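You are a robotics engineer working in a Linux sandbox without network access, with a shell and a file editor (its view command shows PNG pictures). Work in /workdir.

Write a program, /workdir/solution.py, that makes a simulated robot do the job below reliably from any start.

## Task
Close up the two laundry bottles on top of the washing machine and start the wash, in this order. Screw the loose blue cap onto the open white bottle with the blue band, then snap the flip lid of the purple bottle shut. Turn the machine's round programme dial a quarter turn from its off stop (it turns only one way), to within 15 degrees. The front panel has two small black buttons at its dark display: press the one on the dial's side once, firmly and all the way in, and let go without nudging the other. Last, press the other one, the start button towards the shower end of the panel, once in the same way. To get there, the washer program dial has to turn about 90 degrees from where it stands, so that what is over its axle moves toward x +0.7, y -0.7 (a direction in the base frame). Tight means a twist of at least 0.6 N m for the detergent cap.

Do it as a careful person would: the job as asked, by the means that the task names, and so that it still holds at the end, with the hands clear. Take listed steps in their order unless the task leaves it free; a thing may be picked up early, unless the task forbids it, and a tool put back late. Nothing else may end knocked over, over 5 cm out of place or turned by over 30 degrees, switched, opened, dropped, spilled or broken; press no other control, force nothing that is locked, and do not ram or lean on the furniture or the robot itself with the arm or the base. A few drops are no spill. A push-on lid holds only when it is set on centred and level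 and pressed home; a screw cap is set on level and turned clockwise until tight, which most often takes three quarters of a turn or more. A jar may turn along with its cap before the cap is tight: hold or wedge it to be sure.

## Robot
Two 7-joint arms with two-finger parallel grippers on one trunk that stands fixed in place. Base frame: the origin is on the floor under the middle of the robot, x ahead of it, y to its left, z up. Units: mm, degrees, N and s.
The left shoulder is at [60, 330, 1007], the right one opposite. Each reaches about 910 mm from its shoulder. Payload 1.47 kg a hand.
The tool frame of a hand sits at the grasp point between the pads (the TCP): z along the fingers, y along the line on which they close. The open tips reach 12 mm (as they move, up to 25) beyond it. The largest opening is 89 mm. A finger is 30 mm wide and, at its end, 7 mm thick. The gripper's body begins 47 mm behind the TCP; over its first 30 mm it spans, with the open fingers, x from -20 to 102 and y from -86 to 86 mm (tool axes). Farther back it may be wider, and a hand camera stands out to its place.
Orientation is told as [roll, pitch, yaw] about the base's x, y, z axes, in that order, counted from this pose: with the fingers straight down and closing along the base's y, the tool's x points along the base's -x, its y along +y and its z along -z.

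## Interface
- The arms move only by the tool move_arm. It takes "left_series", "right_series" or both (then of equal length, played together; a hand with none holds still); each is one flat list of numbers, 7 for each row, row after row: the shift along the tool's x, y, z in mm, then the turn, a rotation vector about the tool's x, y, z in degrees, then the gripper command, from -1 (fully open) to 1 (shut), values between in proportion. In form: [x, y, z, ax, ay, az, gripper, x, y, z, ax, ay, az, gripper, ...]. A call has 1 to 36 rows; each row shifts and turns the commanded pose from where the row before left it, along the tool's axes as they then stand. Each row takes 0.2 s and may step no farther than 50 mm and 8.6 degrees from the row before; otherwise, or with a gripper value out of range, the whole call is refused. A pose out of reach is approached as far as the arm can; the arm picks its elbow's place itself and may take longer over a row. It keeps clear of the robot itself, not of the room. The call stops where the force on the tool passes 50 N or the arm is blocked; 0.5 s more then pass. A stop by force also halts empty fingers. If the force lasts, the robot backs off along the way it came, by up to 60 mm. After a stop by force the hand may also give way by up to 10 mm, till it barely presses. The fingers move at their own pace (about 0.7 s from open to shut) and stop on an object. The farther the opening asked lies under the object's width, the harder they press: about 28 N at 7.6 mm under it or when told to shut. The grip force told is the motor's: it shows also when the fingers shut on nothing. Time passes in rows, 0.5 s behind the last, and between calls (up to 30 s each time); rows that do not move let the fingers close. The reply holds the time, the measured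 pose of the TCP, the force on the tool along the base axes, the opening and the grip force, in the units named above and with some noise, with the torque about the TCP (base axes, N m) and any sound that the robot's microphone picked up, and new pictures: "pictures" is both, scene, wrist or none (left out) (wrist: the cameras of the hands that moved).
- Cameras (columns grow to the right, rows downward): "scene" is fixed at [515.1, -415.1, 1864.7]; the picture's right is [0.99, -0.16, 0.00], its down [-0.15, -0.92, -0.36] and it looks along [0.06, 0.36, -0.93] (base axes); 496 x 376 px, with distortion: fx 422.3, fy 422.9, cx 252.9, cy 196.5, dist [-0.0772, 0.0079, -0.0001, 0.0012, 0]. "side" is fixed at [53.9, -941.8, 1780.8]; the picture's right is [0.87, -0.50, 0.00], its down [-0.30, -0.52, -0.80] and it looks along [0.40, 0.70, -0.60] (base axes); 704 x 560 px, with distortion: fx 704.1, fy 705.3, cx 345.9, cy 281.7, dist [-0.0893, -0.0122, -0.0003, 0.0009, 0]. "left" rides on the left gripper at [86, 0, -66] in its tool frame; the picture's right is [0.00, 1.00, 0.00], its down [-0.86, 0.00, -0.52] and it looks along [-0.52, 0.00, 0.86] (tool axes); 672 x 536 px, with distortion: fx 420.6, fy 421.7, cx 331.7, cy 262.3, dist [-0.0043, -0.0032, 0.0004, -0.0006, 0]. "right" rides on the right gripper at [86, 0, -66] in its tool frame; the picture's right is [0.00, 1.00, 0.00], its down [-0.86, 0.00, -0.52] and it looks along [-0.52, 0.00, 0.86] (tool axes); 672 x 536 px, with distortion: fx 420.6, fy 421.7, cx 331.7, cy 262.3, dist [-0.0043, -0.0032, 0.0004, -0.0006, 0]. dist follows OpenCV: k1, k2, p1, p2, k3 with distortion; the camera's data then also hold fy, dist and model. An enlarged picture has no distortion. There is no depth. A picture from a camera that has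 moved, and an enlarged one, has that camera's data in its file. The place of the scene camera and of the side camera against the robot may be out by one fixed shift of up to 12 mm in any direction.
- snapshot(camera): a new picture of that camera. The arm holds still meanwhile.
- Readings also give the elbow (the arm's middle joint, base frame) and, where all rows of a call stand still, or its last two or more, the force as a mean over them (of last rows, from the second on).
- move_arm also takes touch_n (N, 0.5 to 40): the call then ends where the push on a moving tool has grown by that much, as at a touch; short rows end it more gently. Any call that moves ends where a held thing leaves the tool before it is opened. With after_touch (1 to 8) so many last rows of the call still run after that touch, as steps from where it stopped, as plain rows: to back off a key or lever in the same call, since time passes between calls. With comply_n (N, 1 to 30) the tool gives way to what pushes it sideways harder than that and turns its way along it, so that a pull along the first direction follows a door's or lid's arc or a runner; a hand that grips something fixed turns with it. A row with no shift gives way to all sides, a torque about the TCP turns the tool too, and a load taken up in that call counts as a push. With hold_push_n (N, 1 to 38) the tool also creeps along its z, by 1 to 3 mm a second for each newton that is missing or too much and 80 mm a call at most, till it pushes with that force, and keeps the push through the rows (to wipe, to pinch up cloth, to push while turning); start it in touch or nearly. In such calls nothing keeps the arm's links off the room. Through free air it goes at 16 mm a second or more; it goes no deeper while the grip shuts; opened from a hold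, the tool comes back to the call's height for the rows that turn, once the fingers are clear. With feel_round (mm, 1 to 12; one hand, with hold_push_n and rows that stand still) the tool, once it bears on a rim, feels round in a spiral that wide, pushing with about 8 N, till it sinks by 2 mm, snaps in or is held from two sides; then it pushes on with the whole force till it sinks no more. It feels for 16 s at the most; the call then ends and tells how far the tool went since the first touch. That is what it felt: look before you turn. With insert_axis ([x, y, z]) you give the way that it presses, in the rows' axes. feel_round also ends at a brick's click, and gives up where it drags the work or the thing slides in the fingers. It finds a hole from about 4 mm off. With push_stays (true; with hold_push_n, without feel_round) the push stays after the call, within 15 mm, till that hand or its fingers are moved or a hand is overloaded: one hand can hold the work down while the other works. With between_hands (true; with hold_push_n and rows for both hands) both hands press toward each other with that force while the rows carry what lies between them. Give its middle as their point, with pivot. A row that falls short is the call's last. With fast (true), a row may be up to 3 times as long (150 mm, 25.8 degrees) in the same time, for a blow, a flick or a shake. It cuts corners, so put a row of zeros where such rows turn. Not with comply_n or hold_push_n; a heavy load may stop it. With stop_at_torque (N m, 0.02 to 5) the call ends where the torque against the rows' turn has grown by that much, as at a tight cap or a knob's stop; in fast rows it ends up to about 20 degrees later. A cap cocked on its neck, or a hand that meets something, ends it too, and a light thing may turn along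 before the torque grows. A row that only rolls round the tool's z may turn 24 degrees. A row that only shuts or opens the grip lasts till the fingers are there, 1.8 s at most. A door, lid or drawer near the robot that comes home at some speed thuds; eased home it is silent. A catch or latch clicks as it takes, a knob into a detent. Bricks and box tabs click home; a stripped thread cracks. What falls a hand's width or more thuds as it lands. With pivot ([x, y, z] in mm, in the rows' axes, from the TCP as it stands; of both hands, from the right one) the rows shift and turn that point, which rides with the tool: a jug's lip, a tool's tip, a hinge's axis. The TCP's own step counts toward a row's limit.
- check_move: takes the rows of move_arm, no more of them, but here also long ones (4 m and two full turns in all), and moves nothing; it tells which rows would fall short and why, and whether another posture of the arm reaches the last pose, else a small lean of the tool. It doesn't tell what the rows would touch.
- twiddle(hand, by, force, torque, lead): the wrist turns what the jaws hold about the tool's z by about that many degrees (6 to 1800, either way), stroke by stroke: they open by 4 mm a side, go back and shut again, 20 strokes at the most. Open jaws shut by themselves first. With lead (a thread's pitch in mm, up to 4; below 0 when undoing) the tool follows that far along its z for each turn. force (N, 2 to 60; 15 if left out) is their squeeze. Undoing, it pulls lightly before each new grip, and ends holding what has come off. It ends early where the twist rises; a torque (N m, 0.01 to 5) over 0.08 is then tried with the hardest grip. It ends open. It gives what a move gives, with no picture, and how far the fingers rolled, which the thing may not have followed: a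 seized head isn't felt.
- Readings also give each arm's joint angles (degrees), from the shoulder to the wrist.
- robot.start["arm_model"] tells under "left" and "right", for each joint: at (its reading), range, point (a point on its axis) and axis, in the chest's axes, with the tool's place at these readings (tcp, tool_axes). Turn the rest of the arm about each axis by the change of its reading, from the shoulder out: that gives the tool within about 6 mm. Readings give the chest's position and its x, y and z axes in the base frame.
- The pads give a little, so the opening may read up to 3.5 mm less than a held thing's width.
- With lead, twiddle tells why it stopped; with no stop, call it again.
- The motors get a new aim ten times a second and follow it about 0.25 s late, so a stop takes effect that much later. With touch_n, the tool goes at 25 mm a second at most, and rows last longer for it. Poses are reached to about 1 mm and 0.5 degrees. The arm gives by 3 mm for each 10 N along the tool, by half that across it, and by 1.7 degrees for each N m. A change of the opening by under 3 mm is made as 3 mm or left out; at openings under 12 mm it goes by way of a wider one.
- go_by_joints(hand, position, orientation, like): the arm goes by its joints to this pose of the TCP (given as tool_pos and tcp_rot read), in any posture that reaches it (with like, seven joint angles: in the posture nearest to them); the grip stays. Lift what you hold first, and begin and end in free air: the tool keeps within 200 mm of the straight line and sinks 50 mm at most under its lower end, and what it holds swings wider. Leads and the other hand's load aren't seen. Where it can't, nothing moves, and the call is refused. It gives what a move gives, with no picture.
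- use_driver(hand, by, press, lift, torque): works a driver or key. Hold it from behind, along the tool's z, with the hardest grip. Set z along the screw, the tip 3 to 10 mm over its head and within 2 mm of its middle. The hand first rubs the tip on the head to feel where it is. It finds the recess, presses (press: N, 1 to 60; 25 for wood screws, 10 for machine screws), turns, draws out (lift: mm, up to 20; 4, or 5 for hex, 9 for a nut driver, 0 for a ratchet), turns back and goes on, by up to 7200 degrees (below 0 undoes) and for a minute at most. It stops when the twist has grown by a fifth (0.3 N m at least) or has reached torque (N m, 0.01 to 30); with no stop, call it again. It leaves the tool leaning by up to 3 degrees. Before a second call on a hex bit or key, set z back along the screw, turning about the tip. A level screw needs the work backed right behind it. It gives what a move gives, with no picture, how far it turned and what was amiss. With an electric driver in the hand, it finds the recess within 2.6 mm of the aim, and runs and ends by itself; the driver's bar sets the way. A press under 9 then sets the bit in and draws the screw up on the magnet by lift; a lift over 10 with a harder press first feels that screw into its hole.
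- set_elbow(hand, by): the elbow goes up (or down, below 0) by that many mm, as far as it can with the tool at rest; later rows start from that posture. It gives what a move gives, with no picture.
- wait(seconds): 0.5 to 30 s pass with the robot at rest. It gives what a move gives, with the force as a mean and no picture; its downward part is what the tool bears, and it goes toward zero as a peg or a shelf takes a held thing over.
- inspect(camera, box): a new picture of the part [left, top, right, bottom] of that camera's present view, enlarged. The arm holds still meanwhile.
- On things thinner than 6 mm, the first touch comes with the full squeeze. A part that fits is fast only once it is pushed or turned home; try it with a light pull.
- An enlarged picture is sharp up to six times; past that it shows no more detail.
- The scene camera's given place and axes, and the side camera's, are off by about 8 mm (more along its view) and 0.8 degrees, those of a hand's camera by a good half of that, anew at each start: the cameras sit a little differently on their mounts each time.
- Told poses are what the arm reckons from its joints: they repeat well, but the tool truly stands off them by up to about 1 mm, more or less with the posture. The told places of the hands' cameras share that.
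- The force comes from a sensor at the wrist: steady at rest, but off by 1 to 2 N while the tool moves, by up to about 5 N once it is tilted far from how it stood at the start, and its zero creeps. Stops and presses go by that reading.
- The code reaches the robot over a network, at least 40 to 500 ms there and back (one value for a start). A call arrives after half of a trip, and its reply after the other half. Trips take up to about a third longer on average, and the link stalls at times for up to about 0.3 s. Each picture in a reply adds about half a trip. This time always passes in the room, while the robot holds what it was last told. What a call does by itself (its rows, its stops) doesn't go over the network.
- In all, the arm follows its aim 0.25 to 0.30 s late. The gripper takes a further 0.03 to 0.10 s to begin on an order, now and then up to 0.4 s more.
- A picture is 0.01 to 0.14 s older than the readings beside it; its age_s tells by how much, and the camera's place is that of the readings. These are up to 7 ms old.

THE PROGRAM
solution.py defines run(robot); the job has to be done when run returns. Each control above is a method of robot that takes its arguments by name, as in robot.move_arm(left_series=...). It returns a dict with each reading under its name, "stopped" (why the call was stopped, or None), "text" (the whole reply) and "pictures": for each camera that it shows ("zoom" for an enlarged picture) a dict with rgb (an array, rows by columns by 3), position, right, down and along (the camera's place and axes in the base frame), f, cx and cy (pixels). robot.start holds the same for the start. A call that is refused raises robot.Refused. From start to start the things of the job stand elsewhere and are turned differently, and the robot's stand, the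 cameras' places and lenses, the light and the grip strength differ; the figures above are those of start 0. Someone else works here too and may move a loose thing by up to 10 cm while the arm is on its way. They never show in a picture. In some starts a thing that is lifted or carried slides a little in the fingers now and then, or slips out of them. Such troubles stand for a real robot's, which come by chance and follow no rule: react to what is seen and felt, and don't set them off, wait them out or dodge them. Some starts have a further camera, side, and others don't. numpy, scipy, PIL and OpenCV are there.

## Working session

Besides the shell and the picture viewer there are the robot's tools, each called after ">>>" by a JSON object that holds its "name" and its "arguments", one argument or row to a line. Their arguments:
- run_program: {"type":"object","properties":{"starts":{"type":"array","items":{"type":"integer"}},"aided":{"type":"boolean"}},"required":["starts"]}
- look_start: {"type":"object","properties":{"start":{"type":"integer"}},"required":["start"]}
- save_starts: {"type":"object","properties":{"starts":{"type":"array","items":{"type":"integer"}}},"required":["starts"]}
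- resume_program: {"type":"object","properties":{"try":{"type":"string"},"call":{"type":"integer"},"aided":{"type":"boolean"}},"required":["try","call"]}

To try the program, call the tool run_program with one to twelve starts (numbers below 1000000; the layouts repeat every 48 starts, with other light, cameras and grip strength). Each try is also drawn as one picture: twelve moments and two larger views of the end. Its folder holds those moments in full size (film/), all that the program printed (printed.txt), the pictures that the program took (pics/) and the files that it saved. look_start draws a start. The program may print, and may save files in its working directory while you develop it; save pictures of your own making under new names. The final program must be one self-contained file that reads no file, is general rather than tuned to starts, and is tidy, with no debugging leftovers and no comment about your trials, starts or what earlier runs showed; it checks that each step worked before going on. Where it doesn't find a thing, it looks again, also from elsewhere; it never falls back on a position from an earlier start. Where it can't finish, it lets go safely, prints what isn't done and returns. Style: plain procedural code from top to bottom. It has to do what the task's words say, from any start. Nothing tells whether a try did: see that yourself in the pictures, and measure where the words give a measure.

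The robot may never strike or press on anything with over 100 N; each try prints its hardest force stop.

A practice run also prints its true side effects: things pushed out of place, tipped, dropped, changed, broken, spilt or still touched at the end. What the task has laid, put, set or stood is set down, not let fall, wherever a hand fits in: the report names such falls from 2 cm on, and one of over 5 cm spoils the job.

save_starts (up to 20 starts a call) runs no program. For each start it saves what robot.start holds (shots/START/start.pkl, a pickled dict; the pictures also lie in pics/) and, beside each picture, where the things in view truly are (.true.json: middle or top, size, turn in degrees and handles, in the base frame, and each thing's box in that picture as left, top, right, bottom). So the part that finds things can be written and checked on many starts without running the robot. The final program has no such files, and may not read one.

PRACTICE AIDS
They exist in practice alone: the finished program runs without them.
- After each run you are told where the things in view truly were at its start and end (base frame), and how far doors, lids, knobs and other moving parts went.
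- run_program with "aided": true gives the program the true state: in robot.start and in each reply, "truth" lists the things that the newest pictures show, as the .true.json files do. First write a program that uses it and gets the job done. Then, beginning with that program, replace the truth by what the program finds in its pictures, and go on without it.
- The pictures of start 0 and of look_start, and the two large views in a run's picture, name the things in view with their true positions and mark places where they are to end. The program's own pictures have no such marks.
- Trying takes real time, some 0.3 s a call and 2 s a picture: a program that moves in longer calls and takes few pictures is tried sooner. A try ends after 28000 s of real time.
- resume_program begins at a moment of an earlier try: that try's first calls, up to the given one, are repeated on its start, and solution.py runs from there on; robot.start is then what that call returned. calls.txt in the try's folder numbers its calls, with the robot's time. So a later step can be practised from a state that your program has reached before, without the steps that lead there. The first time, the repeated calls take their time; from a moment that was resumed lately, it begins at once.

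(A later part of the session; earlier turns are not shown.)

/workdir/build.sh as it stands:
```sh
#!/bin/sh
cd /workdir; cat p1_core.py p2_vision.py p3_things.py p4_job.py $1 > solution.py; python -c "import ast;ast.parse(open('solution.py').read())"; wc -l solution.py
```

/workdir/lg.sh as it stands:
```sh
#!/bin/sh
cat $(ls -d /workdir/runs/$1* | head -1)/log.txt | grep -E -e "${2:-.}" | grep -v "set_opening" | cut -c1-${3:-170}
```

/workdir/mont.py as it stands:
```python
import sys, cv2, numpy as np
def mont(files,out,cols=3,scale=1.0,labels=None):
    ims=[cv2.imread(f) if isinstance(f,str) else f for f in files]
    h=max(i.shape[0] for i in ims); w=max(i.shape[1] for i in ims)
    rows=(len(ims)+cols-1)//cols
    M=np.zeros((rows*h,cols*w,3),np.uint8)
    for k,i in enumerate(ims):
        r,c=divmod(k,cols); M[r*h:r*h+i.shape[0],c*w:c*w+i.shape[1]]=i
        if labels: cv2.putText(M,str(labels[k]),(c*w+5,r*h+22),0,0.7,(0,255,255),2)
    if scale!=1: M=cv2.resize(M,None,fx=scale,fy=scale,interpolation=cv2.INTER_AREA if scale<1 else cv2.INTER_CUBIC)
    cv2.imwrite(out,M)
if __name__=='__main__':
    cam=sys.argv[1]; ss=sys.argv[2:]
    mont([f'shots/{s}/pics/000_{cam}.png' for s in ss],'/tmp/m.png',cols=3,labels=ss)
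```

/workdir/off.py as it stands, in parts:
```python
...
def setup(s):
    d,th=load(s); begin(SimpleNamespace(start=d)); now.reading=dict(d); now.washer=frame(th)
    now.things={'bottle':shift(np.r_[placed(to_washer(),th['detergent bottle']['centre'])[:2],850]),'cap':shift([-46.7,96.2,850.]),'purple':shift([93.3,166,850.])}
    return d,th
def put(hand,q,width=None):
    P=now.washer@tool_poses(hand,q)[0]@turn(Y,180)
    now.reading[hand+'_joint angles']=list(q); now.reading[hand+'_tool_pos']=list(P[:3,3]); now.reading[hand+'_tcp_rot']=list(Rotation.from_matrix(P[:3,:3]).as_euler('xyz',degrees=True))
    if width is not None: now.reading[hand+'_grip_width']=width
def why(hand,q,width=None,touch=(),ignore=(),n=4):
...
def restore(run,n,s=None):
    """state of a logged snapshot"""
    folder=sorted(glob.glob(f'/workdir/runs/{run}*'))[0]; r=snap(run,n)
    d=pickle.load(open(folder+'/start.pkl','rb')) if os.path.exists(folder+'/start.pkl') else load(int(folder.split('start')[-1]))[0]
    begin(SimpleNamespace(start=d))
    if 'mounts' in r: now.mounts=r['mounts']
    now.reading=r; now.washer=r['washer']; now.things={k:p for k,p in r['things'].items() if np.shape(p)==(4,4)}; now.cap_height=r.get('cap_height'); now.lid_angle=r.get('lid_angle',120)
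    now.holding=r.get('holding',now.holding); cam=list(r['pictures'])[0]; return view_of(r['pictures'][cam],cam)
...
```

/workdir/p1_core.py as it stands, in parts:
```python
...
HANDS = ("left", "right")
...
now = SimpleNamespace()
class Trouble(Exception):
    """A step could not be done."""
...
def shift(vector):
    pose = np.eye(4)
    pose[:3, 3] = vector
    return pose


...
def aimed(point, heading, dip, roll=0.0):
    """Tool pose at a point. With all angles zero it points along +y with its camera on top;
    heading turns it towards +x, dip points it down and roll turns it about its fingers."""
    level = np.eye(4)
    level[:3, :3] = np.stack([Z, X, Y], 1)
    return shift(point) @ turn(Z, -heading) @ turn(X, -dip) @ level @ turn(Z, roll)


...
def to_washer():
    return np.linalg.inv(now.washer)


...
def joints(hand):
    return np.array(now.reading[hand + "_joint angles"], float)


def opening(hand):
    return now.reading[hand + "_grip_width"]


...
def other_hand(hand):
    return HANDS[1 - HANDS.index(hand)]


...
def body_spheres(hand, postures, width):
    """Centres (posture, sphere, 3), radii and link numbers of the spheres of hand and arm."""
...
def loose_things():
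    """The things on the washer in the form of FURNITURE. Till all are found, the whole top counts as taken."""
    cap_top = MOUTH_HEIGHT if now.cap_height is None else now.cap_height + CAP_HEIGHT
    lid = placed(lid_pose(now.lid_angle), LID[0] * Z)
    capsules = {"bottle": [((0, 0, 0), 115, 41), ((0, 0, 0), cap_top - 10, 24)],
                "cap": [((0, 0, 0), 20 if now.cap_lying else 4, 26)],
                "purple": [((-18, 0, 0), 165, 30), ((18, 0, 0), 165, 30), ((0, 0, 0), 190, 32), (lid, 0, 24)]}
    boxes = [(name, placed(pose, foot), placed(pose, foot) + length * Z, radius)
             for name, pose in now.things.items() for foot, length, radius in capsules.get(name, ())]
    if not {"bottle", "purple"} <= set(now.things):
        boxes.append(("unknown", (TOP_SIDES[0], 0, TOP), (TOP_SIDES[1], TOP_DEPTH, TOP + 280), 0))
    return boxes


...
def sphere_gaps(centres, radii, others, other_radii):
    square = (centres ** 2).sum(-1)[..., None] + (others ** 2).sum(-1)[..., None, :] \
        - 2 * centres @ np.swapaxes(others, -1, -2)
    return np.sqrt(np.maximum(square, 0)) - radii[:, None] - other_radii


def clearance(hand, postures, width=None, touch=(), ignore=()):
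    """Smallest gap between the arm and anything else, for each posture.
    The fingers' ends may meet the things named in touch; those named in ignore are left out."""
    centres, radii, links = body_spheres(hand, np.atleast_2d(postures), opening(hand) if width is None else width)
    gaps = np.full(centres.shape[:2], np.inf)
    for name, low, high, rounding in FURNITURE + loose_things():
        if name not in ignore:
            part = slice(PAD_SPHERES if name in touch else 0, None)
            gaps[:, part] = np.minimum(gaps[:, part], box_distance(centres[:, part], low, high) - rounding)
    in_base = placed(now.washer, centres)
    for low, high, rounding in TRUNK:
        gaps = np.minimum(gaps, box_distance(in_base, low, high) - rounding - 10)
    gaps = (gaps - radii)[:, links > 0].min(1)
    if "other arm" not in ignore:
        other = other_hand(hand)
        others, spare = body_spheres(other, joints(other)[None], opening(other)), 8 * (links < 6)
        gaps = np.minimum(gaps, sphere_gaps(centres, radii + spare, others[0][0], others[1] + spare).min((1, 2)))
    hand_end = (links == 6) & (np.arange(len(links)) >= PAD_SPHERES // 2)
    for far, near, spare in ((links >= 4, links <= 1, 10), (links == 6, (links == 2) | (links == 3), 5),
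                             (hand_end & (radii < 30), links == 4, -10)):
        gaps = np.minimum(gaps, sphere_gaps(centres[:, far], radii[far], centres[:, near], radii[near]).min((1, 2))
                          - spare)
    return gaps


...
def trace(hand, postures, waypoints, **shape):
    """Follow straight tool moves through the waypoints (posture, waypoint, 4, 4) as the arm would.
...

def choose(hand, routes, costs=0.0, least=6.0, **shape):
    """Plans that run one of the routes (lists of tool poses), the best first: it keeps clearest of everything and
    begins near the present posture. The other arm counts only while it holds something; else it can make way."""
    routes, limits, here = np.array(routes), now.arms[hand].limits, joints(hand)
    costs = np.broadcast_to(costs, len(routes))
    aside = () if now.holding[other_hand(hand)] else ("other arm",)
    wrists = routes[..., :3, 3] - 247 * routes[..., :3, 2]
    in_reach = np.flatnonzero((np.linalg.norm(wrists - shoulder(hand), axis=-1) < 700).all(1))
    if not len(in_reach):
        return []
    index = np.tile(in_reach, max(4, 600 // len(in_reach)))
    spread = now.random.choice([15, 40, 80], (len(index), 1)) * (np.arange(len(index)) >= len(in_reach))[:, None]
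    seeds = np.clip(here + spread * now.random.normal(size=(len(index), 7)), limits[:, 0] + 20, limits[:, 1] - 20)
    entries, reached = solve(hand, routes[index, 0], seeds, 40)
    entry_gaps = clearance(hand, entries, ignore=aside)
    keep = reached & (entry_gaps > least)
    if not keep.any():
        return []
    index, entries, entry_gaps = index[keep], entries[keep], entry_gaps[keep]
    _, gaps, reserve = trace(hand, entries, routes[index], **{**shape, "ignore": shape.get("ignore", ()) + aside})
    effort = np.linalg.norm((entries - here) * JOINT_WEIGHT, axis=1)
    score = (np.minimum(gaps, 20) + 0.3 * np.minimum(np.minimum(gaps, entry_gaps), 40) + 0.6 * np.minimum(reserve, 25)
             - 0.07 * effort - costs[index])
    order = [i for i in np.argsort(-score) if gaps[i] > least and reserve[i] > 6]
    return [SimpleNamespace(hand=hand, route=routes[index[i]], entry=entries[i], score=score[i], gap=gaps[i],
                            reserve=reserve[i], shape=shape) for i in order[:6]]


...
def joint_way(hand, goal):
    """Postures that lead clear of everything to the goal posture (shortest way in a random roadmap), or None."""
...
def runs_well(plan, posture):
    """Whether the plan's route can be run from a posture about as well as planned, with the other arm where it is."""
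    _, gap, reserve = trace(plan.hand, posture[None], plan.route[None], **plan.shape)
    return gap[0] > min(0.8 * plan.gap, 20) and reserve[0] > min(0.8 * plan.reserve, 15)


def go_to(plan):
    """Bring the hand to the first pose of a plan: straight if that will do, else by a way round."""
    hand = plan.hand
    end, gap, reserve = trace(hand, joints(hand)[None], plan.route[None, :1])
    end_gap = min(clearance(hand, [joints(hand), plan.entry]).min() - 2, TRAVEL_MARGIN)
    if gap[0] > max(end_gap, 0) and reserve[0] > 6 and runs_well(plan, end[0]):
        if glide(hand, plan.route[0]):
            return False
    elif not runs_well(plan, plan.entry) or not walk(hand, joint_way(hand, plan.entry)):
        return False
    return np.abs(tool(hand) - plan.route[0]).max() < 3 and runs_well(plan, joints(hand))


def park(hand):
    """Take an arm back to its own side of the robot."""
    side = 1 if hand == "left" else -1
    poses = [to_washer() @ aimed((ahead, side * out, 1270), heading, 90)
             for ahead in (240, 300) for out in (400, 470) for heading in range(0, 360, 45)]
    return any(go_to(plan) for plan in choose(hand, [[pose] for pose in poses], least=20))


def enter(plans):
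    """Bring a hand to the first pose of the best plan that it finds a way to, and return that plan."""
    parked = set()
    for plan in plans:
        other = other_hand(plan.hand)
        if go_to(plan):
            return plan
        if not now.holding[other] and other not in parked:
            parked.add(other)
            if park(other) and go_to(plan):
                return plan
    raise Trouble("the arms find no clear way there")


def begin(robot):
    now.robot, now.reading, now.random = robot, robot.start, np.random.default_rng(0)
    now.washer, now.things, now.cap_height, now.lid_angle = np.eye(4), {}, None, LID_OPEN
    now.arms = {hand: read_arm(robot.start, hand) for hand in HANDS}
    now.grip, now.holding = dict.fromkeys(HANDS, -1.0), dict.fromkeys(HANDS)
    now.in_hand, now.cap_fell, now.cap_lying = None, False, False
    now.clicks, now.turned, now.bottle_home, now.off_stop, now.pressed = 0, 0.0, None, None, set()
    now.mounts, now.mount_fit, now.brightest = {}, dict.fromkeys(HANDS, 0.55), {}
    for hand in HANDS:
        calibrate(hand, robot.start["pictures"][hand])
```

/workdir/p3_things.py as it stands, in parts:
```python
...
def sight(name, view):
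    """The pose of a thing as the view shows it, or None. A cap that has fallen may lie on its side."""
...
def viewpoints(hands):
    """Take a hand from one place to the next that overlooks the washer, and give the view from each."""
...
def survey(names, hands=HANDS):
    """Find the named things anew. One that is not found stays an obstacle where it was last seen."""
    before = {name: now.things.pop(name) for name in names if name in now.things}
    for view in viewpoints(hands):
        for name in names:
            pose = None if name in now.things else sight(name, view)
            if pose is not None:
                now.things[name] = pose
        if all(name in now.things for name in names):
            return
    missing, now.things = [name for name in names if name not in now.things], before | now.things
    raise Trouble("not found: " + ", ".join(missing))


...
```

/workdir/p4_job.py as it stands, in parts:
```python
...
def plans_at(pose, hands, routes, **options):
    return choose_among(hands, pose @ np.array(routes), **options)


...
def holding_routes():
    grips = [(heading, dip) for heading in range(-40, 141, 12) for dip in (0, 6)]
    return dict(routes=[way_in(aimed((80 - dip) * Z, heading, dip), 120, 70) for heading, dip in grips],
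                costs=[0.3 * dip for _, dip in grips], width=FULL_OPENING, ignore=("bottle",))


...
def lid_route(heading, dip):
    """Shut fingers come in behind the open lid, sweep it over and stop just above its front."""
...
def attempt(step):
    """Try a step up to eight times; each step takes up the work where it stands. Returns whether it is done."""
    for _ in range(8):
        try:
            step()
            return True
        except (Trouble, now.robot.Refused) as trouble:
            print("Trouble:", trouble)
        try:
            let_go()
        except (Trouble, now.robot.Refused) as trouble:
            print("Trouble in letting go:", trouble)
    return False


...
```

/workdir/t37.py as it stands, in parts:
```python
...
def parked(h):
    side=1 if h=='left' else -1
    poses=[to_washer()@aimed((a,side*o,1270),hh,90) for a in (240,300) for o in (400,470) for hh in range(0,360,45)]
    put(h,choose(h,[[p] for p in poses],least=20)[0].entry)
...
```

>>> {"name": "run_program", "arguments": {
  "starts": [0,17,21,35],
  "aided": true
}}

```text
start 0: the program ran to its end; ended at 324 s after 165 calls; force stops 0; side effects: none; picture: runs/027_start0/film.png
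truly, at the start (base frame, mm): detergent bottle middle [537.0, 81.0, 945.0], turned -37.0 degrees; wool wash flip lid middle [843.0, -62.0, 1098.0], turned to 120.0 degrees (shut 0.0, open 150.0); washer program dial middle [625.0, -149.0, 783.0], turned to 0.0 degrees (shut 0.0, open 310.0); washer temperature button middle [731.0, -233.0, 758.0], slid to -0.0 (shut 0.0, open 3.0); washer start button middle [811.0, -313.0, 758.0], slid to -0.0 (shut 0.0, open 3.0); detergent cap middle [672.0, -35.0, 861.0], turned -135.0 degrees; toilet roll middle [856.0, 247.0, 1172.0], turned -72.0 degrees
truly, at the end (base frame, mm): detergent bottle middle [546.0, 47.0, 945.0], turned -38.0 degrees; wool wash flip lid middle [843.0, -62.0, 1098.0], turned to 120.0 degrees (shut 0.0, open 150.0); washer program dial middle [625.0, -149.0, 783.0], turned to 0.0 degrees (shut 0.0, open 310.0); washer temperature button middle [731.0, -233.0, 758.0], slid to -0.0 (shut 0.0, open 3.0); washer start button middle [811.0, -313.0, 758.0], slid to -0.0 (shut 0.0, open 3.0); detergent cap middle [546.0, 47.0, 1032.0], turned -80.0 degrees; detergent drawer middle [550.0, 75.0, 764.0], slid to 0.0 (shut 0.0, open 170.0); wool wash middle [820.0, -85.0, 966.0], turned -45.0 degrees; toilet roll middle [856.0, 247.0, 1172.0], turned -72.0 degrees; toilet roll middle [863.0, 241.0, 1027.0], turned -41.0 degrees; toilet roll middle [774.0, 334.0, 929.0], turned -135.0 degrees; toilet roll middle [960.0, 153.0, 1172.0], turned -25.0 degrees; toilet roll middle [866.0, 247.0, 929.0], turned -88.0 degrees; toilet roll middle [950.0, 163.0, 1027.0], turned 53.0 degrees
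truly, parts that move: wool wash flip lid turns from 0 (shut) to 150 (open) degrees: 120 at the start, 120 to 120 on the way, 120 at the end; washer program dial turns from 0 (shut) to 310 (open) degrees: 0 at the start, 0 to 0 on the way, 0 at the end; washer temperature button slides from 0 (shut) to 3 (open) mm: -0 at the start, -0 to -0 on the way, -0 at the end; washer start button slides from 0 (shut) to 3 (open) mm: -0 at the start, -0 to -0 on the way, -0 at the end; detergent drawer slides from 0 (shut) to 170 (open) mm: 0 at the start, 0 to 0 on the way, 0 at the end; left tall cabinet door turns from 0 (shut) to 105 (open) degrees: 0 at the start, 0 to 0 on the way, 0 at the end
Trouble: the arms find no clear way there
Trouble: the arms find no clear way there
Trouble: the arms find no clear way there
Trouble: the arms find no clear way there
Trouble: the arms find no clear way there
Trouble: the arms find no clear way there
Trouble: the arms find no clear way there
Trouble: the arms find no clear way there
Trouble: the arms find no clear way there
Not done: shut the flip lid; put the white bottle back; turn the dial; press the temperature button; press the start button

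start 17: the program ran to its end; ended at 35 s after 18 calls; force stops 0; side effects: none; picture: runs/027_start17/film.png
truly, at the start (base frame, mm): detergent bottle middle [575.0, 108.0, 945.0], turned 101.0 degrees; wool wash flip lid middle [808.0, -27.0, 1098.0], turned to 120.0 degrees (shut 0.0, open 150.0); washer program dial middle [589.0, -113.0, 783.0], turned to 0.0 degrees (shut 0.0, open 310.0); washer temperature button middle [696.0, -198.0, 758.0], slid to -0.0 (shut 0.0, open 3.0); washer start button middle [776.0, -278.0, 758.0], slid to -0.0 (shut 0.0, open 3.0)
truly, at the end (base frame, mm): detergent bottle middle [575.0, 108.0, 945.0], turned 101.0 degrees; wool wash flip lid middle [808.0, -27.0, 1098.0], turned to 120.0 degrees (shut 0.0, open 150.0); washer program dial middle [589.0, -113.0, 783.0], turned to 0.0 degrees (shut 0.0, open 310.0); washer temperature button middle [696.0, -198.0, 758.0], slid to -0.0 (shut 0.0, open 3.0); washer start button middle [776.0, -278.0, 758.0], slid to -0.0 (shut 0.0, open 3.0)
truly, parts that move: wool wash flip lid turns from 0 (shut) to 150 (open) degrees: 120 at the start, 120 to 120 on the way, 120 at the end; washer program dial turns from 0 (shut) to 310 (open) degrees: 0 at the start, 0 to 0 on the way, 0 at the end; washer temperature button slides from 0 (shut) to 3 (open) mm: -0 at the start, -0 to -0 on the way, -0 at the end; washer start button slides from 0 (shut) to 3 (open) mm: -0 at the start, -0 to -0 on the way, -0 at the end
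Trouble: the arms find no clear way there
Trouble: the arms find no clear way there
Trouble: the arms find no clear way there
Trouble: the arms find no clear way there
Trouble: the arms find no clear way there
Trouble: the arms find no clear way there
Trouble: the arms find no clear way there
Trouble: the arms find no clear way there
Not done: screw the cap on; shut the flip lid; put the white bottle back; turn the dial; press the temperature button; press the start button

start 21: the program ran to its end; ended at 271 s after 130 calls; force stops 0; side effects: none; picture: runs/027_start21/film.png
truly, at the start (base frame, mm): detergent bottle middle [298.0, 409.0, 945.0], turned -150.0 degrees; wool wash flip lid middle [590.0, 552.0, 1098.0], turned to 120.0 degrees (shut 0.0, open 150.0); washer program dial middle [497.0, 336.0, 783.0], turned to 0.0 degrees (shut 0.0, open 310.0); washer temperature button middle [632.0, 352.0, 758.0], slid to -0.0 (shut 0.0, open 3.0); washer start button middle [745.0, 352.0, 758.0], slid to -0.0 (shut 0.0, open 3.0)
truly, at the end (base frame, mm): detergent bottle middle [294.0, 406.0, 945.0], turned -155.0 degrees; wool wash flip lid middle [590.0, 519.0, 1087.0], turned to -0.0 degrees (shut 0.0, open 150.0); washer program dial middle [497.0, 336.0, 783.0], turned to 0.0 degrees (shut 0.0, open 310.0); washer temperature button middle [632.0, 352.0, 758.0], slid to -0.0 (shut 0.0, open 3.0); washer start button middle [745.0, 352.0, 758.0], slid to -0.0 (shut 0.0, open 3.0); detergent cap middle [294.0, 406.0, 1032.0], turned -144.0 degrees; detergent drawer middle [286.0, 442.0, 764.0], slid to 0.0 (shut 0.0, open 170.0); wool wash middle [590.0, 520.0, 967.0], turned 0.0 degrees; toilet roll middle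 [381.0, 780.0, 1172.0], turned -27.0 degrees; left tall cabinet door middle [342.0, 702.0, 1586.0], turned to 0.0 degrees (shut 0.0, open 105.0)
truly, parts that move: wool wash flip lid turns from 0 (shut) to 150 (open) degrees: 120 at the start, -0 to 120 on the way, -0 at the end; washer program dial turns from 0 (shut) to 310 (open) degrees: 0 at the start, 0 to 0 on the way, 0 at the end; washer temperature button slides from 0 (shut) to 3 (open) mm: -0 at the start, -0 to -0 on the way, -0 at the end; washer start button slides from 0 (shut) to 3 (open) mm: -0 at the start, -0 to -0 on the way, -0 at the end; detergent drawer slides from 0 (shut) to 170 (open) mm: 0 at the start, 0 to 0 on the way, 0 at the end; washer door turns from 0 (shut) to 125 (open) degrees: 0 at the start, 0 to 0 on the way, 0 at the end; left tall cabinet door turns from 0 (shut) to 105 (open) degrees: 0 at the start, 0 to 0 on the way, 0 at the end
Trouble: the lid does not snap shut
All done (bottles)

start 35: the program ran to its end; ended at 332 s after 164 calls; force stops 0; side effects: none; picture: runs/027_start35/film.png
truly, at the start (base frame, mm): detergent bottle middle [468.0, 139.0, 945.0], turned 43.0 degrees; wool wash flip lid middle [737.0, -97.0, 1098.0], turned to 120.0 degrees (shut 0.0, open 150.0); washer program dial middle [519.0, -184.0, 783.0], turned to 0.0 degrees (shut 0.0, open 310.0); washer temperature button middle [625.0, -269.0, 758.0], slid to -0.0 (shut 0.0, open 3.0); washer start button middle [705.0, -349.0, 758.0], slid to -0.0 (shut 0.0, open 3.0)
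truly, at the end (base frame, mm): detergent bottle middle [467.0, 139.0, 945.0], turned 41.0 degrees; wool wash flip lid middle [714.0, -121.0, 1087.0], turned to -0.0 degrees (shut 0.0, open 150.0); washer program dial middle [519.0, -184.0, 783.0], turned to 0.0 degrees (shut 0.0, open 310.0); washer temperature button middle [625.0, -269.0, 758.0], slid to -0.0 (shut 0.0, open 3.0); washer start button middle [705.0, -349.0, 758.0], slid to -0.0 (shut 0.0, open 3.0); detergent cap middle [467.0, 139.0, 1032.0], turned -106.0 degrees; detergent drawer middle [444.0, 40.0, 764.0], slid to 0.0 (shut 0.0, open 170.0); toilet roll middle [668.0, 298.0, 929.0], turned -135.0 degrees; toilet roll middle [757.0, 205.0, 1027.0], turned -41.0 degrees; toilet roll middle [750.0, 211.0, 1172.0], turned -72.0 degrees; toilet roll middle [760.0, 211.0, 929.0], turned -88.0 degrees; wool wash middle [714.0, -120.0, 967.0], turned -45.0 degrees; toilet roll middle [844.0, 128.0, 1027.0], turned 53.0 degrees
truly, parts that move: wool wash flip lid turns from 0 (shut) to 150 (open) degrees: 120 at the start, -0 to 120 on the way, -0 at the end; washer program dial turns from 0 (shut) to 310 (open) degrees: 0 at the start, 0 to 0 on the way, 0 at the end; washer temperature button slides from 0 (shut) to 3 (open) mm: -0 at the start, -0 to -0 on the way, -0 at the end; washer start button slides from 0 (shut) to 3 (open) mm: -0 at the start, -0 to -0 on the way, -0 at the end; detergent drawer slides from 0 (shut) to 170 (open) mm: 0 at the start, 0 to 0 on the way, 0 at the end; left tall cabinet door turns from 0 (shut) to 105 (open) degrees: 0 at the start, 0 to 0 on the way, 0 at the end
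Trouble: the arms find no clear way there
Trouble: the arms find no clear way there
Trouble: the arms find no clear way there
Trouble: the lid does not snap shut
All done (bottles)
```

```bash
cd /workdir && for s in 0 17 35; do echo "=== $s"; ./lg.sh 027_start$s "DEV|Trouble|see#|go |lid angle|TRUE (bottle|cap)" 130 | uniq -c | cut -c5-140 | head -75; done
```

```text
=== 0
  1    go right True head10 dip29 gap96 res60 score43 calls1 cpu0.1
  1    see#2 bottle 0.74 [-220.3   86.   850. ] yaw0.0 err[ 3.4 -4.3]
  1    see#2 cap 1.00 [-44.9  98.2 850. ] yaw0.0 err[ 1.3 -4.3]
  1    see#2 purple 0.97 [ 94.3 165.4 850. ] yaw-1.5
  1 DEV belief cap [-81.3  37.6   0. ]
  1 DEV belief purple [-39.   68.9   0. ]
  1    go left True head-70 dip90 gap15 res30 score29 calls12 cpu0.2
  1    see#15 cap 1.00 [-45.8 101.9 850. ] yaw0.0 err[ 0.4 -0.6]
  1    see#15 bottle 0.75 [-222.4   89.8  850. ] yaw0.0 err[ 1.3 -0.4]
  1    see#17 cap 1.00 [-45.5 101.8 850. ] yaw0.0 err[ 0.6 -0.7]
  1    see#17 bottle 0.70 none
  1    go left True head30 dip75 gap28 res48 score34 calls4 cpu0.1
  1    see#22 cap 0.80 [-46.  102.1 850. ] yaw0.0 err[ 0.1 -0.4]
  1    see#22 bottle 0.60 none
  1    see#24 cap 1.00 [-46.5 102.1 850. ] yaw0.0 err[-0.4 -0.4]
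  1    TRUE cap[-46. 103. 921.][-135.0, 0]
  1    go left True head-14 dip75 gap20 res43 score38 calls4 cpu0.1
  1    TRUE cap[-213.   59. 1157.][-90.0, 0]
  1    see#34 bottle 0.95 [-223.2   90.1  850. ] yaw0.0 err[ 0.4 -0.2]
  1    TRUE cap[-217.   69. 1138.][-90.0, 0]
  1    see#36 bottle 0.88 [-223.1   89.9  850. ] yaw0.0 err[ 0.6 -0.4]
  1    TRUE cap[-223.   90. 1061.][-90.0, 0]
  1    TRUE cap[-222.   90. 1036.][-90.0, 0]
  1 DEV carry [-223.1   89.9  850. ] [-125.  105.  850.]
  1    go left True head-4 dip6 gap15 res33 score31 calls1 cpu0.1
  1    see#43 bottle 1.00 [-222.4   91.3  850. ] yaw0.0 err[-0.1  1. ]
  1    see#45 bottle 1.00 [-222.5   91.3  850. ] yaw0.0 err[-0.2  1. ]
  1    TRUE bottle[-124.  107.  953.][-39.0, 1] cap[-124.  107. 1044.][-91.0, 1]
  1    TRUE bottle[-125.  107.  945.][-39.0, 0] cap[-125.  108. 1036.][-91.0, 0]
  1    see#54 bottle 1.00 [-125.3  108.   850. ] yaw0.0 err[0.  0.7]
  1 DEV carried [-125.3  108.   850. ]
  1    go left True head-90 dip90 gap96 res46 score40 calls9 cpu0.1
  1    go right True head0 dip90 gap92 res54 score44 calls1 cpu0.0
  1    go right True head80 dip6 gap21 res42 score31 calls11 cpu0.2
  1    see#76 bottle 0.47 none
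  1    see#78 bottle 0.47 none
  1    go left False head25 dip21 gap97 res43 score40 calls0 cpu0.0
  1    go right True head-180 dip90 gap89 res32 score40 calls10 cpu0.2
  1    go left True head25 dip21 gap97 res43 score40 calls1 cpu0.1
  1    see#90 bottle 0.92 [-123.2  109.1  850. ] yaw0.0 err[2.1 1.8]
  1    go right False head56 dip6 gap15 res31 score27 calls0 cpu0.0
  1    go left True head-45 dip90 gap101 res54 score40 calls1 cpu0.1
  1    go right True head56 dip6 gap15 res31 score27 calls1 cpu0.1
  1    see#93 bottle 1.00 [-123.5  107.   850. ] yaw0.0 err[ 1.7 -0.3]
  1    see#95 bottle 1.00 [-123.7  107.1  850. ] yaw0.0 err[ 1.6 -0.2]
  1 Trouble: the arms find no clear way there
  1    go right True head56 dip6 gap15 res31 score35 calls1 cpu0.1
  1    see#104 bottle 1.00 [-123.2  107.8  850. ] yaw0.0 err[ 1.3 -0.2]
  1    see#106 bottle 1.00 [-123.1  107.9  850. ] yaw0.0 err[ 1.5 -0.1]
  1    TRUE bottle[-193.   71.  953.][-38.0, 0] cap[-193.   71. 1044.][-91.0, 0]
  1    TRUE bottle[-194.   72.  945.][-38.0, 0] cap[-194.   72. 1036.][-91.0, 0]
  1    see#115 bottle 1.00 [-192.    71.7  850. ] yaw0.0 err[ 2.1 -0.1]
  1    go right True head56 dip6 gap15 res31 score33 calls1 cpu0.0
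  1    see#117 bottle 1.00 [-191.9   71.8  850. ] yaw0.0 err[2.2 0.1]
  1    see#119 bottle 1.00 [-192.1   71.8  850. ] yaw0.0 err[2.  0.1]
  1    go left True head15 dip90 gap11 res46 score25 calls1 cpu0.1
  1    see#123 bottle 1.00 [-193.9   72.   850. ] yaw0.0 err[-0.5 -0.5]
  1    see#125 bottle 1.00 [-194.    71.9  850. ] yaw0.0 err[-0.6 -0.5]
  1    TRUE cap[-193.   72. 1035.][-180.0, 0]
  1    TRUE cap[-194.   73. 1035.][91.0, 0]
  1    TRUE cap[-193.   72. 1034.][1.0, 0]
  1    TRUE cap[-193.   72. 1032.][-80.0, 0]
  1    see#146 bottle 1.00 [-193.8   72.   850. ] yaw0.0 err[-0.4 -0.4]
  8 Trouble: the arms find no clear way there
=== 17
  1    go right True head10 dip29 gap96 res57 score43 calls1 cpu0.0
  1    see#2 bottle 0.93 [-164.7  131.   850. ] yaw0.0 err[ 0.5 -2.4]
  1    see#2 cap 1.00 [-45.4  97.5 850. ] yaw0.0
  1    see#2 purple 0.95 [ 94.  165.2 850. ] yaw-1.6
  1 DEV belief cap [ 72.6 -32.2   0. ]
  1 DEV belief purple [-52.2 -48.5   0. ]
  8 Trouble: the arms find no clear way there
=== 35
  1    go right True head10 dip29 gap95 res40 score42 calls1 cpu0.0
  1    see#2 bottle 0.76 [-262.9  177.4  850. ] yaw0.0 err[-0.7  2.4]
  1    see#2 cap 1.00 [-46.   97.5 850. ] yaw0.0
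  1    see#2 purple 0.97 [ 94.3 165.3 850. ] yaw-1.4
  1 DEV belief cap [-25.1 -36.6   0. ]
  1 DEV belief purple [-39.2  13.2   0. ]
  1    go left True head-130 dip90 gap25 res32 score39 calls1 cpu0.1
  1    see#4 cap 1.00 [-44.9  93.9 850. ] yaw0.0 err[ 0.2 -0.2]
  1    see#6 cap 1.00 [-45.   93.9 850. ] yaw0.0 err[ 0.1 -0.1]
  1    go left True head170 dip90 gap25 res49 score41 calls1 cpu0.0
  1    see#8 bottle 0.45 none
  1    see#8 cap 1.00 [-44.9  94.1 850. ] yaw0.0 err[0.2 0.1]
  1    see#10 cap 1.00 [-45.1  94.5 850. ] yaw0.0 err[-0.1  0.4]
  1    TRUE cap[-44.  95. 921.][-135.0, 1]
  1    TRUE cap[-262.  177. 1161.][-115.0, 0]
  1    go left True head-3 dip90 gap18 res72 score35 calls1 cpu0.1
  1    see#17 bottle 1.00 [-261.3  175.5  850. ] yaw0.0 err[0.8 0.4]
  1    TRUE cap[-261.  174. 1141.][-115.0, 0]
  1    see#19 bottle 1.00 [-261.5  175.3  850. ] yaw0.0 err[0.6 0.2]
  1    TRUE cap[-261.  175. 1061.][-115.0, 0]
  1    TRUE cap[-261.  175. 1036.][-115.0, 1]
  1    TRUE cap[-262.  174. 1036.][-115.0, 0]
  1 DEV carry [-261.5  175.3  850. ] [-160.  210.  850.]
  1    go left True head-4 dip6 gap15 res26 score29 calls10 cpu0.2
  1    see#35 bottle 1.00 [-263.2  174.6  850. ] yaw0.0 err[-1.1  0.9]
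  1    see#37 bottle 0.95 [-262.9  174.6  850. ] yaw0.0 err[-0.8  0.9]
  1    TRUE bottle[-162.  209.  951.][42.0, 0] cap[-161.  209. 1042.][-115.0, 0]
  1    TRUE bottle[-162.  209.  945.][42.0, 0] cap[-161.  209. 1036.][-115.0, 0]
  1    see#46 bottle 0.95 [-162.8  210.1  850. ] yaw0.0 err[-0.6  1.2]
  1 DEV carried [-162.8  210.1  850. ]
  1    go left True head-90 dip90 gap90 res32 score41 calls8 cpu0.1
  1    go right True head0 dip90 gap92 res54 score44 calls1 cpu0.0
  1    go right False head68 dip-0 gap36 res39 score37 calls0 cpu0.0
  1    go left True head-90 dip90 gap92 res34 score47 calls1 cpu0.0
  1    go right False head68 dip-0 gap36 res39 score37 calls0 cpu0.0
  1    go right False head68 dip6 gap42 res41 score37 calls0 cpu0.0
  1    go right False head68 dip-0 gap36 res42 score36 calls0 cpu0.0
  2    go right False head80 dip6 gap48 res42 score35 calls0 cpu0.0
  1    go right False head56 dip-0 gap27 res33 score35 calls0 cpu0.0
  1 Trouble: the arms find no clear way there
  1    go right False head68 dip-0 gap36 res39 score37 calls0 cpu0.0
  1    go left True head-90 dip90 gap92 res34 score47 calls1 cpu0.0
  1    go right False head68 dip-0 gap36 res39 score37 calls0 cpu0.0
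  1    go right False head80 dip-0 gap43 res40 score37 calls0 cpu0.0
  1    go right False head80 dip-0 gap37 res40 score36 calls0 cpu0.0
  1    go right False head68 dip6 gap42 res41 score36 calls0 cpu0.0
  1    go right False head80 dip6 gap48 res42 score36 calls0 cpu0.0
  1    go right False head68 dip-0 gap36 res41 score36 calls0 cpu0.0
  1 Trouble: the arms find no clear way there
  1    go right False head80 dip-0 gap42 res40 score37 calls0 cpu0.0
  1    go left True head-90 dip90 gap92 res34 score47 calls1 cpu0.0
  1    go right False head80 dip-0 gap42 res40 score37 calls0 cpu0.0
  1    go right False head80 dip-0 gap43 res39 score37 calls0 cpu0.0
  1    go right False head80 dip-0 gap43 res40 score37 calls0 cpu0.0
  1    go right False head68 dip6 gap42 res40 score37 calls0 cpu0.0
  1    go right False head80 dip-0 gap35 res40 score36 calls0 cpu0.0
  1    go right False head80 dip6 gap48 res42 score35 calls0 cpu0.0
  1 Trouble: the arms find no clear way there
  1    go right False head68 dip-0 gap36 res39 score37 calls0 cpu0.0
  1    go left True head-90 dip90 gap92 res34 score47 calls1 cpu0.0
  1    go right False head68 dip-0 gap36 res39 score37 calls0 cpu0.0
  1    go right False head68 dip6 gap42 res42 score36 calls0 cpu0.0
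  1    go right False head80 dip6 gap48 res42 score36 calls0 cpu0.0
  2    go right False head80 dip6 gap48 res42 score35 calls0 cpu0.0
  1    go right True head44 dip-0 gap18 res28 score30 calls10 cpu0.2
  1    see#76 bottle 0.68 [-159.7  211.7  850. ] yaw0.0 err[2.5 2.8]
  1    see#78 bottle 1.00 [-160.   211.5  850. ] yaw0.0 err[2.2 2.6]
  1    go right True head56 dip6 gap15 res36 score32 calls1 cpu0.0
  1    see#80 bottle 1.00 [-159.9  210.9  850. ] yaw0.0 err[2.2 2. ]
  1    see#82 bottle 1.00 [-160.4  210.3  850. ] yaw0.0 err[1.7 1.4]
  1    go left True head15 dip90 gap11 res48 score25 calls7 cpu0.1
  1    see#92 bottle 1.00 [-162.2  209.9  850. ] yaw0.0 err[-0.8  0.3]
  1    see#94 bottle 1.00 [-161.8  209.2  850. ] yaw0.0 err[-0.4 -0.4]
  1    TRUE cap[-161.  210. 1036.][155.0, 0]
  1    TRUE cap[-161.  209. 1034.][66.0, 0]
```

```bash
cd /workdir && export OMP_NUM_THREADS=1 OPENBLAS_NUM_THREADS=1 && cat > t38.py <<'EOF'
from off import *
restore('027_start35', 76)
ql = joints('left'); print('left', ql, 'right now', joints('right'))
restore('027_start35', 46); print('right before park', joints('right'))
now.things['bottle'] = shift((-261.5, 175.3, 850))
put('left', ql, 89)
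side=-1
poses = [to_washer() @ aimed((ahead, side * out, 1270), heading, 90) for ahead in (240, 300) for out in (400, 470) for heading in range(0, 360, 45)]
p = choose('right', [[q] for q in poses], least=20)[0]; put('right', p.entry, 89); print('parked', p.entry)
plans = plans_at(now.things['bottle'], ['right'], **holding_routes())
for p in plans:
    t=time.time(); w = joint_way('right', p.entry)
    print(p.entry, 'runs', runs_well(p, p.entry), 'way', None if w is None else len(w), why('right', p.entry, n=2), '%.1f'%(time.time()-t))
    _, gap, res = trace('right', p.entry[None], p.route[None], **p.shape); print('   ', gap, res, p.gap, p.reserve)
EOF
python t38.py
```

```text
left [ 33.5 -34.1 -23.2  90.1 -14.9 120.8 141.2] right now [  54.8   30.6   32.6  122.4 -104.8   99.5  146.4]
right before park [ 18.7 -62.2 -15.6 126.6  15.7  60.7 -32.3]
parked [ 15.8 -40.  -13.7  95.4 -10.5 123.4 -45.6]
[ 70.4  51.6  21.7  83.  -90.6 113.6 134.9] runs False way 3 [(-38.7, 'other', 61, 5), (75.9, 'bottle', 4, 6)] 0.1
    [-39.7] [40.1] 36.263536643925775 39.143045358837156
[ 76.1  68.7  17.5  51.4 -89.7 121.3 123.2] runs False way 3 [(-44.6, 'other', 59, 4), (66.7, 'trunk1', 44, 2)] 0.0
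    [-45.6] [39.4] 42.54759567904355 39.425238531022494
[ 71.7  70.2  28.2  51.8 -99.  125.7 123.1] runs False way 3 [(-44.3, 'other', 59, 4), (75.4, 'bottle', 0, 6)] 0.0
    [-45.3] [39.8] 42.540066926891555 39.83123717943162
[  70.5   70.9   31.3   51.8 -101.9  127.   122.8] runs False way 3 [(-44.4, 'other', 59, 4), (75.5, 'bottle', 0, 6)] 0.0
    [-45.4] [39.8] 42.53901472676941 39.76429749582008
[ 58.9  52.3  38.3  84.4 -96.5 117.8 133.6] runs False way 3 [(-34.6, 'other', 61, 5), (74.4, 'bottle', 4, 6)] 0.0
    [-35.6] [41.4] 41.904541792629885 40.89883106554734
[ 81.6  63.3   3.1  54.2 -73.3 112.3 122.9] runs False way 3 [(-37.8, 'other', 59, 4), (50.5, 'trunk1', 44, 2)] 0.0
    [-38.8] [42.2] 48.32161879552646 42.16940399033557
```

```bash
cd /workdir && python - <<'EOF'
def edit(f, pairs):
    s = open(f).read()
    for a, b in pairs:
        assert s.count(a) == 1, a
        s = s.replace(a, b)
    open(f, 'w').write(s)
edit('p1_core.py', [
('''    if "other arm" not in ignore:
        other = other_hand(hand)
        others, spare = body_spheres(other, joints(other)[None], opening(other)), 8 * (links < 6)
        gaps = np.minimum(gaps, sphere_gaps(centres, radii + spare, others[0][0], others[1] + spare).min((1, 2)))
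''', '''    other, padded = other_hand(hand), radii + 8 * (links < 6)
    others = body_spheres(other, joints(other)[None], opening(other))[0][0]
    counted = links <= (0 if "other arm" in ignore else 6)
    gaps = np.minimum(gaps, sphere_gaps(centres, padded, others[counted], padded[counted]).min((1, 2)))
'''),
('''    begins near the present posture. The other arm counts only while it holds something; else it can make way."""
''', '''    begins near the present posture. The other arm is left out of account as long as it can make way."""
'''),
('''    aside = () if now.holding[other_hand(hand)] else ("other arm",)
''', '''    aside = ("other arm",) if can_make_way(other_hand(hand)) else ()
'''),
('''def choose(hand, routes,''', '''def can_make_way(hand):
    return not now.holding[hand] and not now.parked[hand]


def choose(hand, routes,'''),
('''    hand = plan.hand
    end, gap, reserve''', '''    hand = plan.hand
    now.parked[hand] = False
    end, gap, reserve'''),
('''    return any(go_to(plan) for plan in choose(hand, [[pose] for pose in poses], least=20))
''', '''    now.parked[hand] = any(go_to(plan) for plan in choose(hand, [[pose] for pose in poses], least=20))
    return now.parked[hand]
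'''),
('''    parked = set()
    for plan in plans:
        other = other_hand(plan.hand)
        if go_to(plan):
            return plan
        if not now.holding[other] and other not in parked:
            parked.add(other)
            if park(other) and go_to(plan):
                return plan
''', '''    for plan in plans:
        other = other_hand(plan.hand)
        if go_to(plan) or (can_make_way(other) and park(other) and go_to(plan)):
            return plan
'''),
('''    now.grip, now.holding = dict.fromkeys(HANDS, -1.0), dict.fromkeys(HANDS)
''', '''    now.grip, now.holding, now.parked = dict.fromkeys(HANDS, -1.0), dict.fromkeys(HANDS), dict.fromkeys(HANDS)
'''),
('''    now.in_hand, now.cap_fell, now.cap_lying = None, False, False
''', '''    now.sought, now.in_hand, now.cap_fell, now.cap_lying = set(), None, False, False
'''),
('''    if not {"bottle", "purple"} <= set(now.things):
''', '''    if not {"bottle", "purple"} <= set(now.things) - now.sought:
'''),
])
edit('p3_things.py', [
('''    before = {name: now.things.pop(name) for name in names if name in now.things}
    for view in viewpoints(hands):
        for name in names:
            pose = None if name in now.things else sight(name, view)
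            if pose is not None:
                now.things[name] = pose
        if all(name in now.things for name in names):
            return
    missing, now.things = [name for name in names if name not in now.things], before | now.things
    raise Trouble("not found: " + ", ".join(missing))
''', '''    now.sought = set(names)
    try:
        for view in viewpoints(hands):
            for name in sorted(now.sought):
                pose = sight(name, view)
                if pose is not None:
                    now.things[name] = pose
                    now.sought.remove(name)
            if not now.sought:
                return
        raise Trouble("not found: " + ", ".join(sorted(now.sought)))
    finally:
        now.sought = set()
'''),
])
edit('p4_job.py', [
('''    """Try a step up to eight times; each step takes up the work where it stands. Returns whether it is done."""
    for _ in range(8):
        try:
            step()
''', '''    """Try a step up to nine times, now and then after a fresh look at everything on the washer.
    Each step takes up the work where it stands. Returns whether it is done."""
    for failures in range(9):
        try:
            if failures in (2, 5):
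                survey(set(now.things) - {"panel"})
            step()
'''),
])
EOF
./build.sh; export OMP_NUM_THREADS=1 OPENBLAS_NUM_THREADS=1; python t38.py
cat > t39.py <<'EOF'
from off import *
for s in (0, 3, 35, 21, 45):
    setup(s); now.cap_height = 171; del now.things['cap']; row = []
    for r in (50, 95):
        for a in range(0, 360, 45):
            p = np.array([94, 166, 850.]) + r * np.array([np.cos(np.radians(a)), np.sin(np.radians(a)), 0])
            now.things['purple'] = shift(p)
            ways = [(heading, dip) for heading in (50, 65, 80, 95, 110, 125, -55, -75, -95) for dip in (6, 12, 20, 30, 40)]
            pl = plans_at(shift(p), HANDS, routes=[lid_route(*w) for w in ways], width=0, touch=("purple",))
            row.append('%d' % pl[0].gap if pl else '--')
        row.append('|')
    print(s, now.things['bottle'][:2, 3], ' '.join(row), flush=True)
EOF
python t39.py
```

```text
1488 solution.py
left [ 33.5 -34.1 -23.2  90.1 -14.9 120.8 141.2] right now [  54.8   30.6   32.6  122.4 -104.8   99.5  146.4]
right before park [ 18.7 -62.2 -15.6 126.6  15.7  60.7 -32.3]
parked [ 15.8 -40.  -13.7  95.4 -10.5 123.4 -45.6]
[ 62.4  23.4  22.5 123.1 -98.2  87.5 144. ] runs True way 3 [(49.1, 'other', 61, 5), (70.3, 'washer', 8, 6)] 0.2
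    [23.1] [31.] 23.092063721466047 30.970934936491204
[ 67.4  22.8  17.  123.  -97.   85.6 144.2] runs True way 3 [(49.1, 'other', 61, 5), (70.4, 'washer', 8, 6)] 0.1
    [23.1] [30.8] 23.098743390879328 30.75880553127584
[  20.3   54.2   73.9  125.7 -125.2  121.1  132.8] runs True way 3 [(49.1, 'other', 61, 5), (70.4, 'washer', 8, 6)] 0.2
    [23.1] [39.] 23.13061148324084 39.02792191666441
[ 98.7  27.1 -16.  122.2 -92.4  80.  149.1] runs True way 3 [(34.0, 'trunk1', 51, 3), (41.3, 'other', 57, 4)] 0.1
    [17.9] [25.2] 17.940836957534067 25.161937526087797
[  32.    13.4  -14.   135.9  108.3   75.8 -149.3] runs True way 3 [(27.9, 'washer', 32, 6), (74.4, 'bottle', 12, 6)] 0.0
    [15.3] [25.5] 15.307058969169248 25.47822561168124
[  35.5   13.6  -17.6  135.9  108.7   76.5 -149.1] runs True way 2 [(27.9, 'washer', 31, 6), (74.4, 'bottle', 12, 6)] 0.0
    [15.3] [25.8] 15.301061084918501 25.827198737357293
0 [-224.2   82.7] -- -- -- 8 8 13 13 -- | -- -- -- -- 13 13 13 6 |
3 [ -4.9 289.2] 8 8 -- 8 13 13 13 13 | 6 -- -- 6 13 13 13 13 |
35 [-264.5  175.4] 8 8 6 8 13 13 13 13 | 7 -- -- 6 13 13 13 13 |
21 [-199.   55.] 13 8 6 8 13 13 13 13 | 13 6 -- 6 13 13 13 13 |
45 [ 61. 275.] 13 8 6 8 13 13 13 13 | 9 6 -- 6 13 13 13 13 |
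```

```bash
cd /workdir && cat dbg.py exp_move.py > /tmp/d.py; ./build.sh /tmp/d.py
```

```text
1620 solution.py
```

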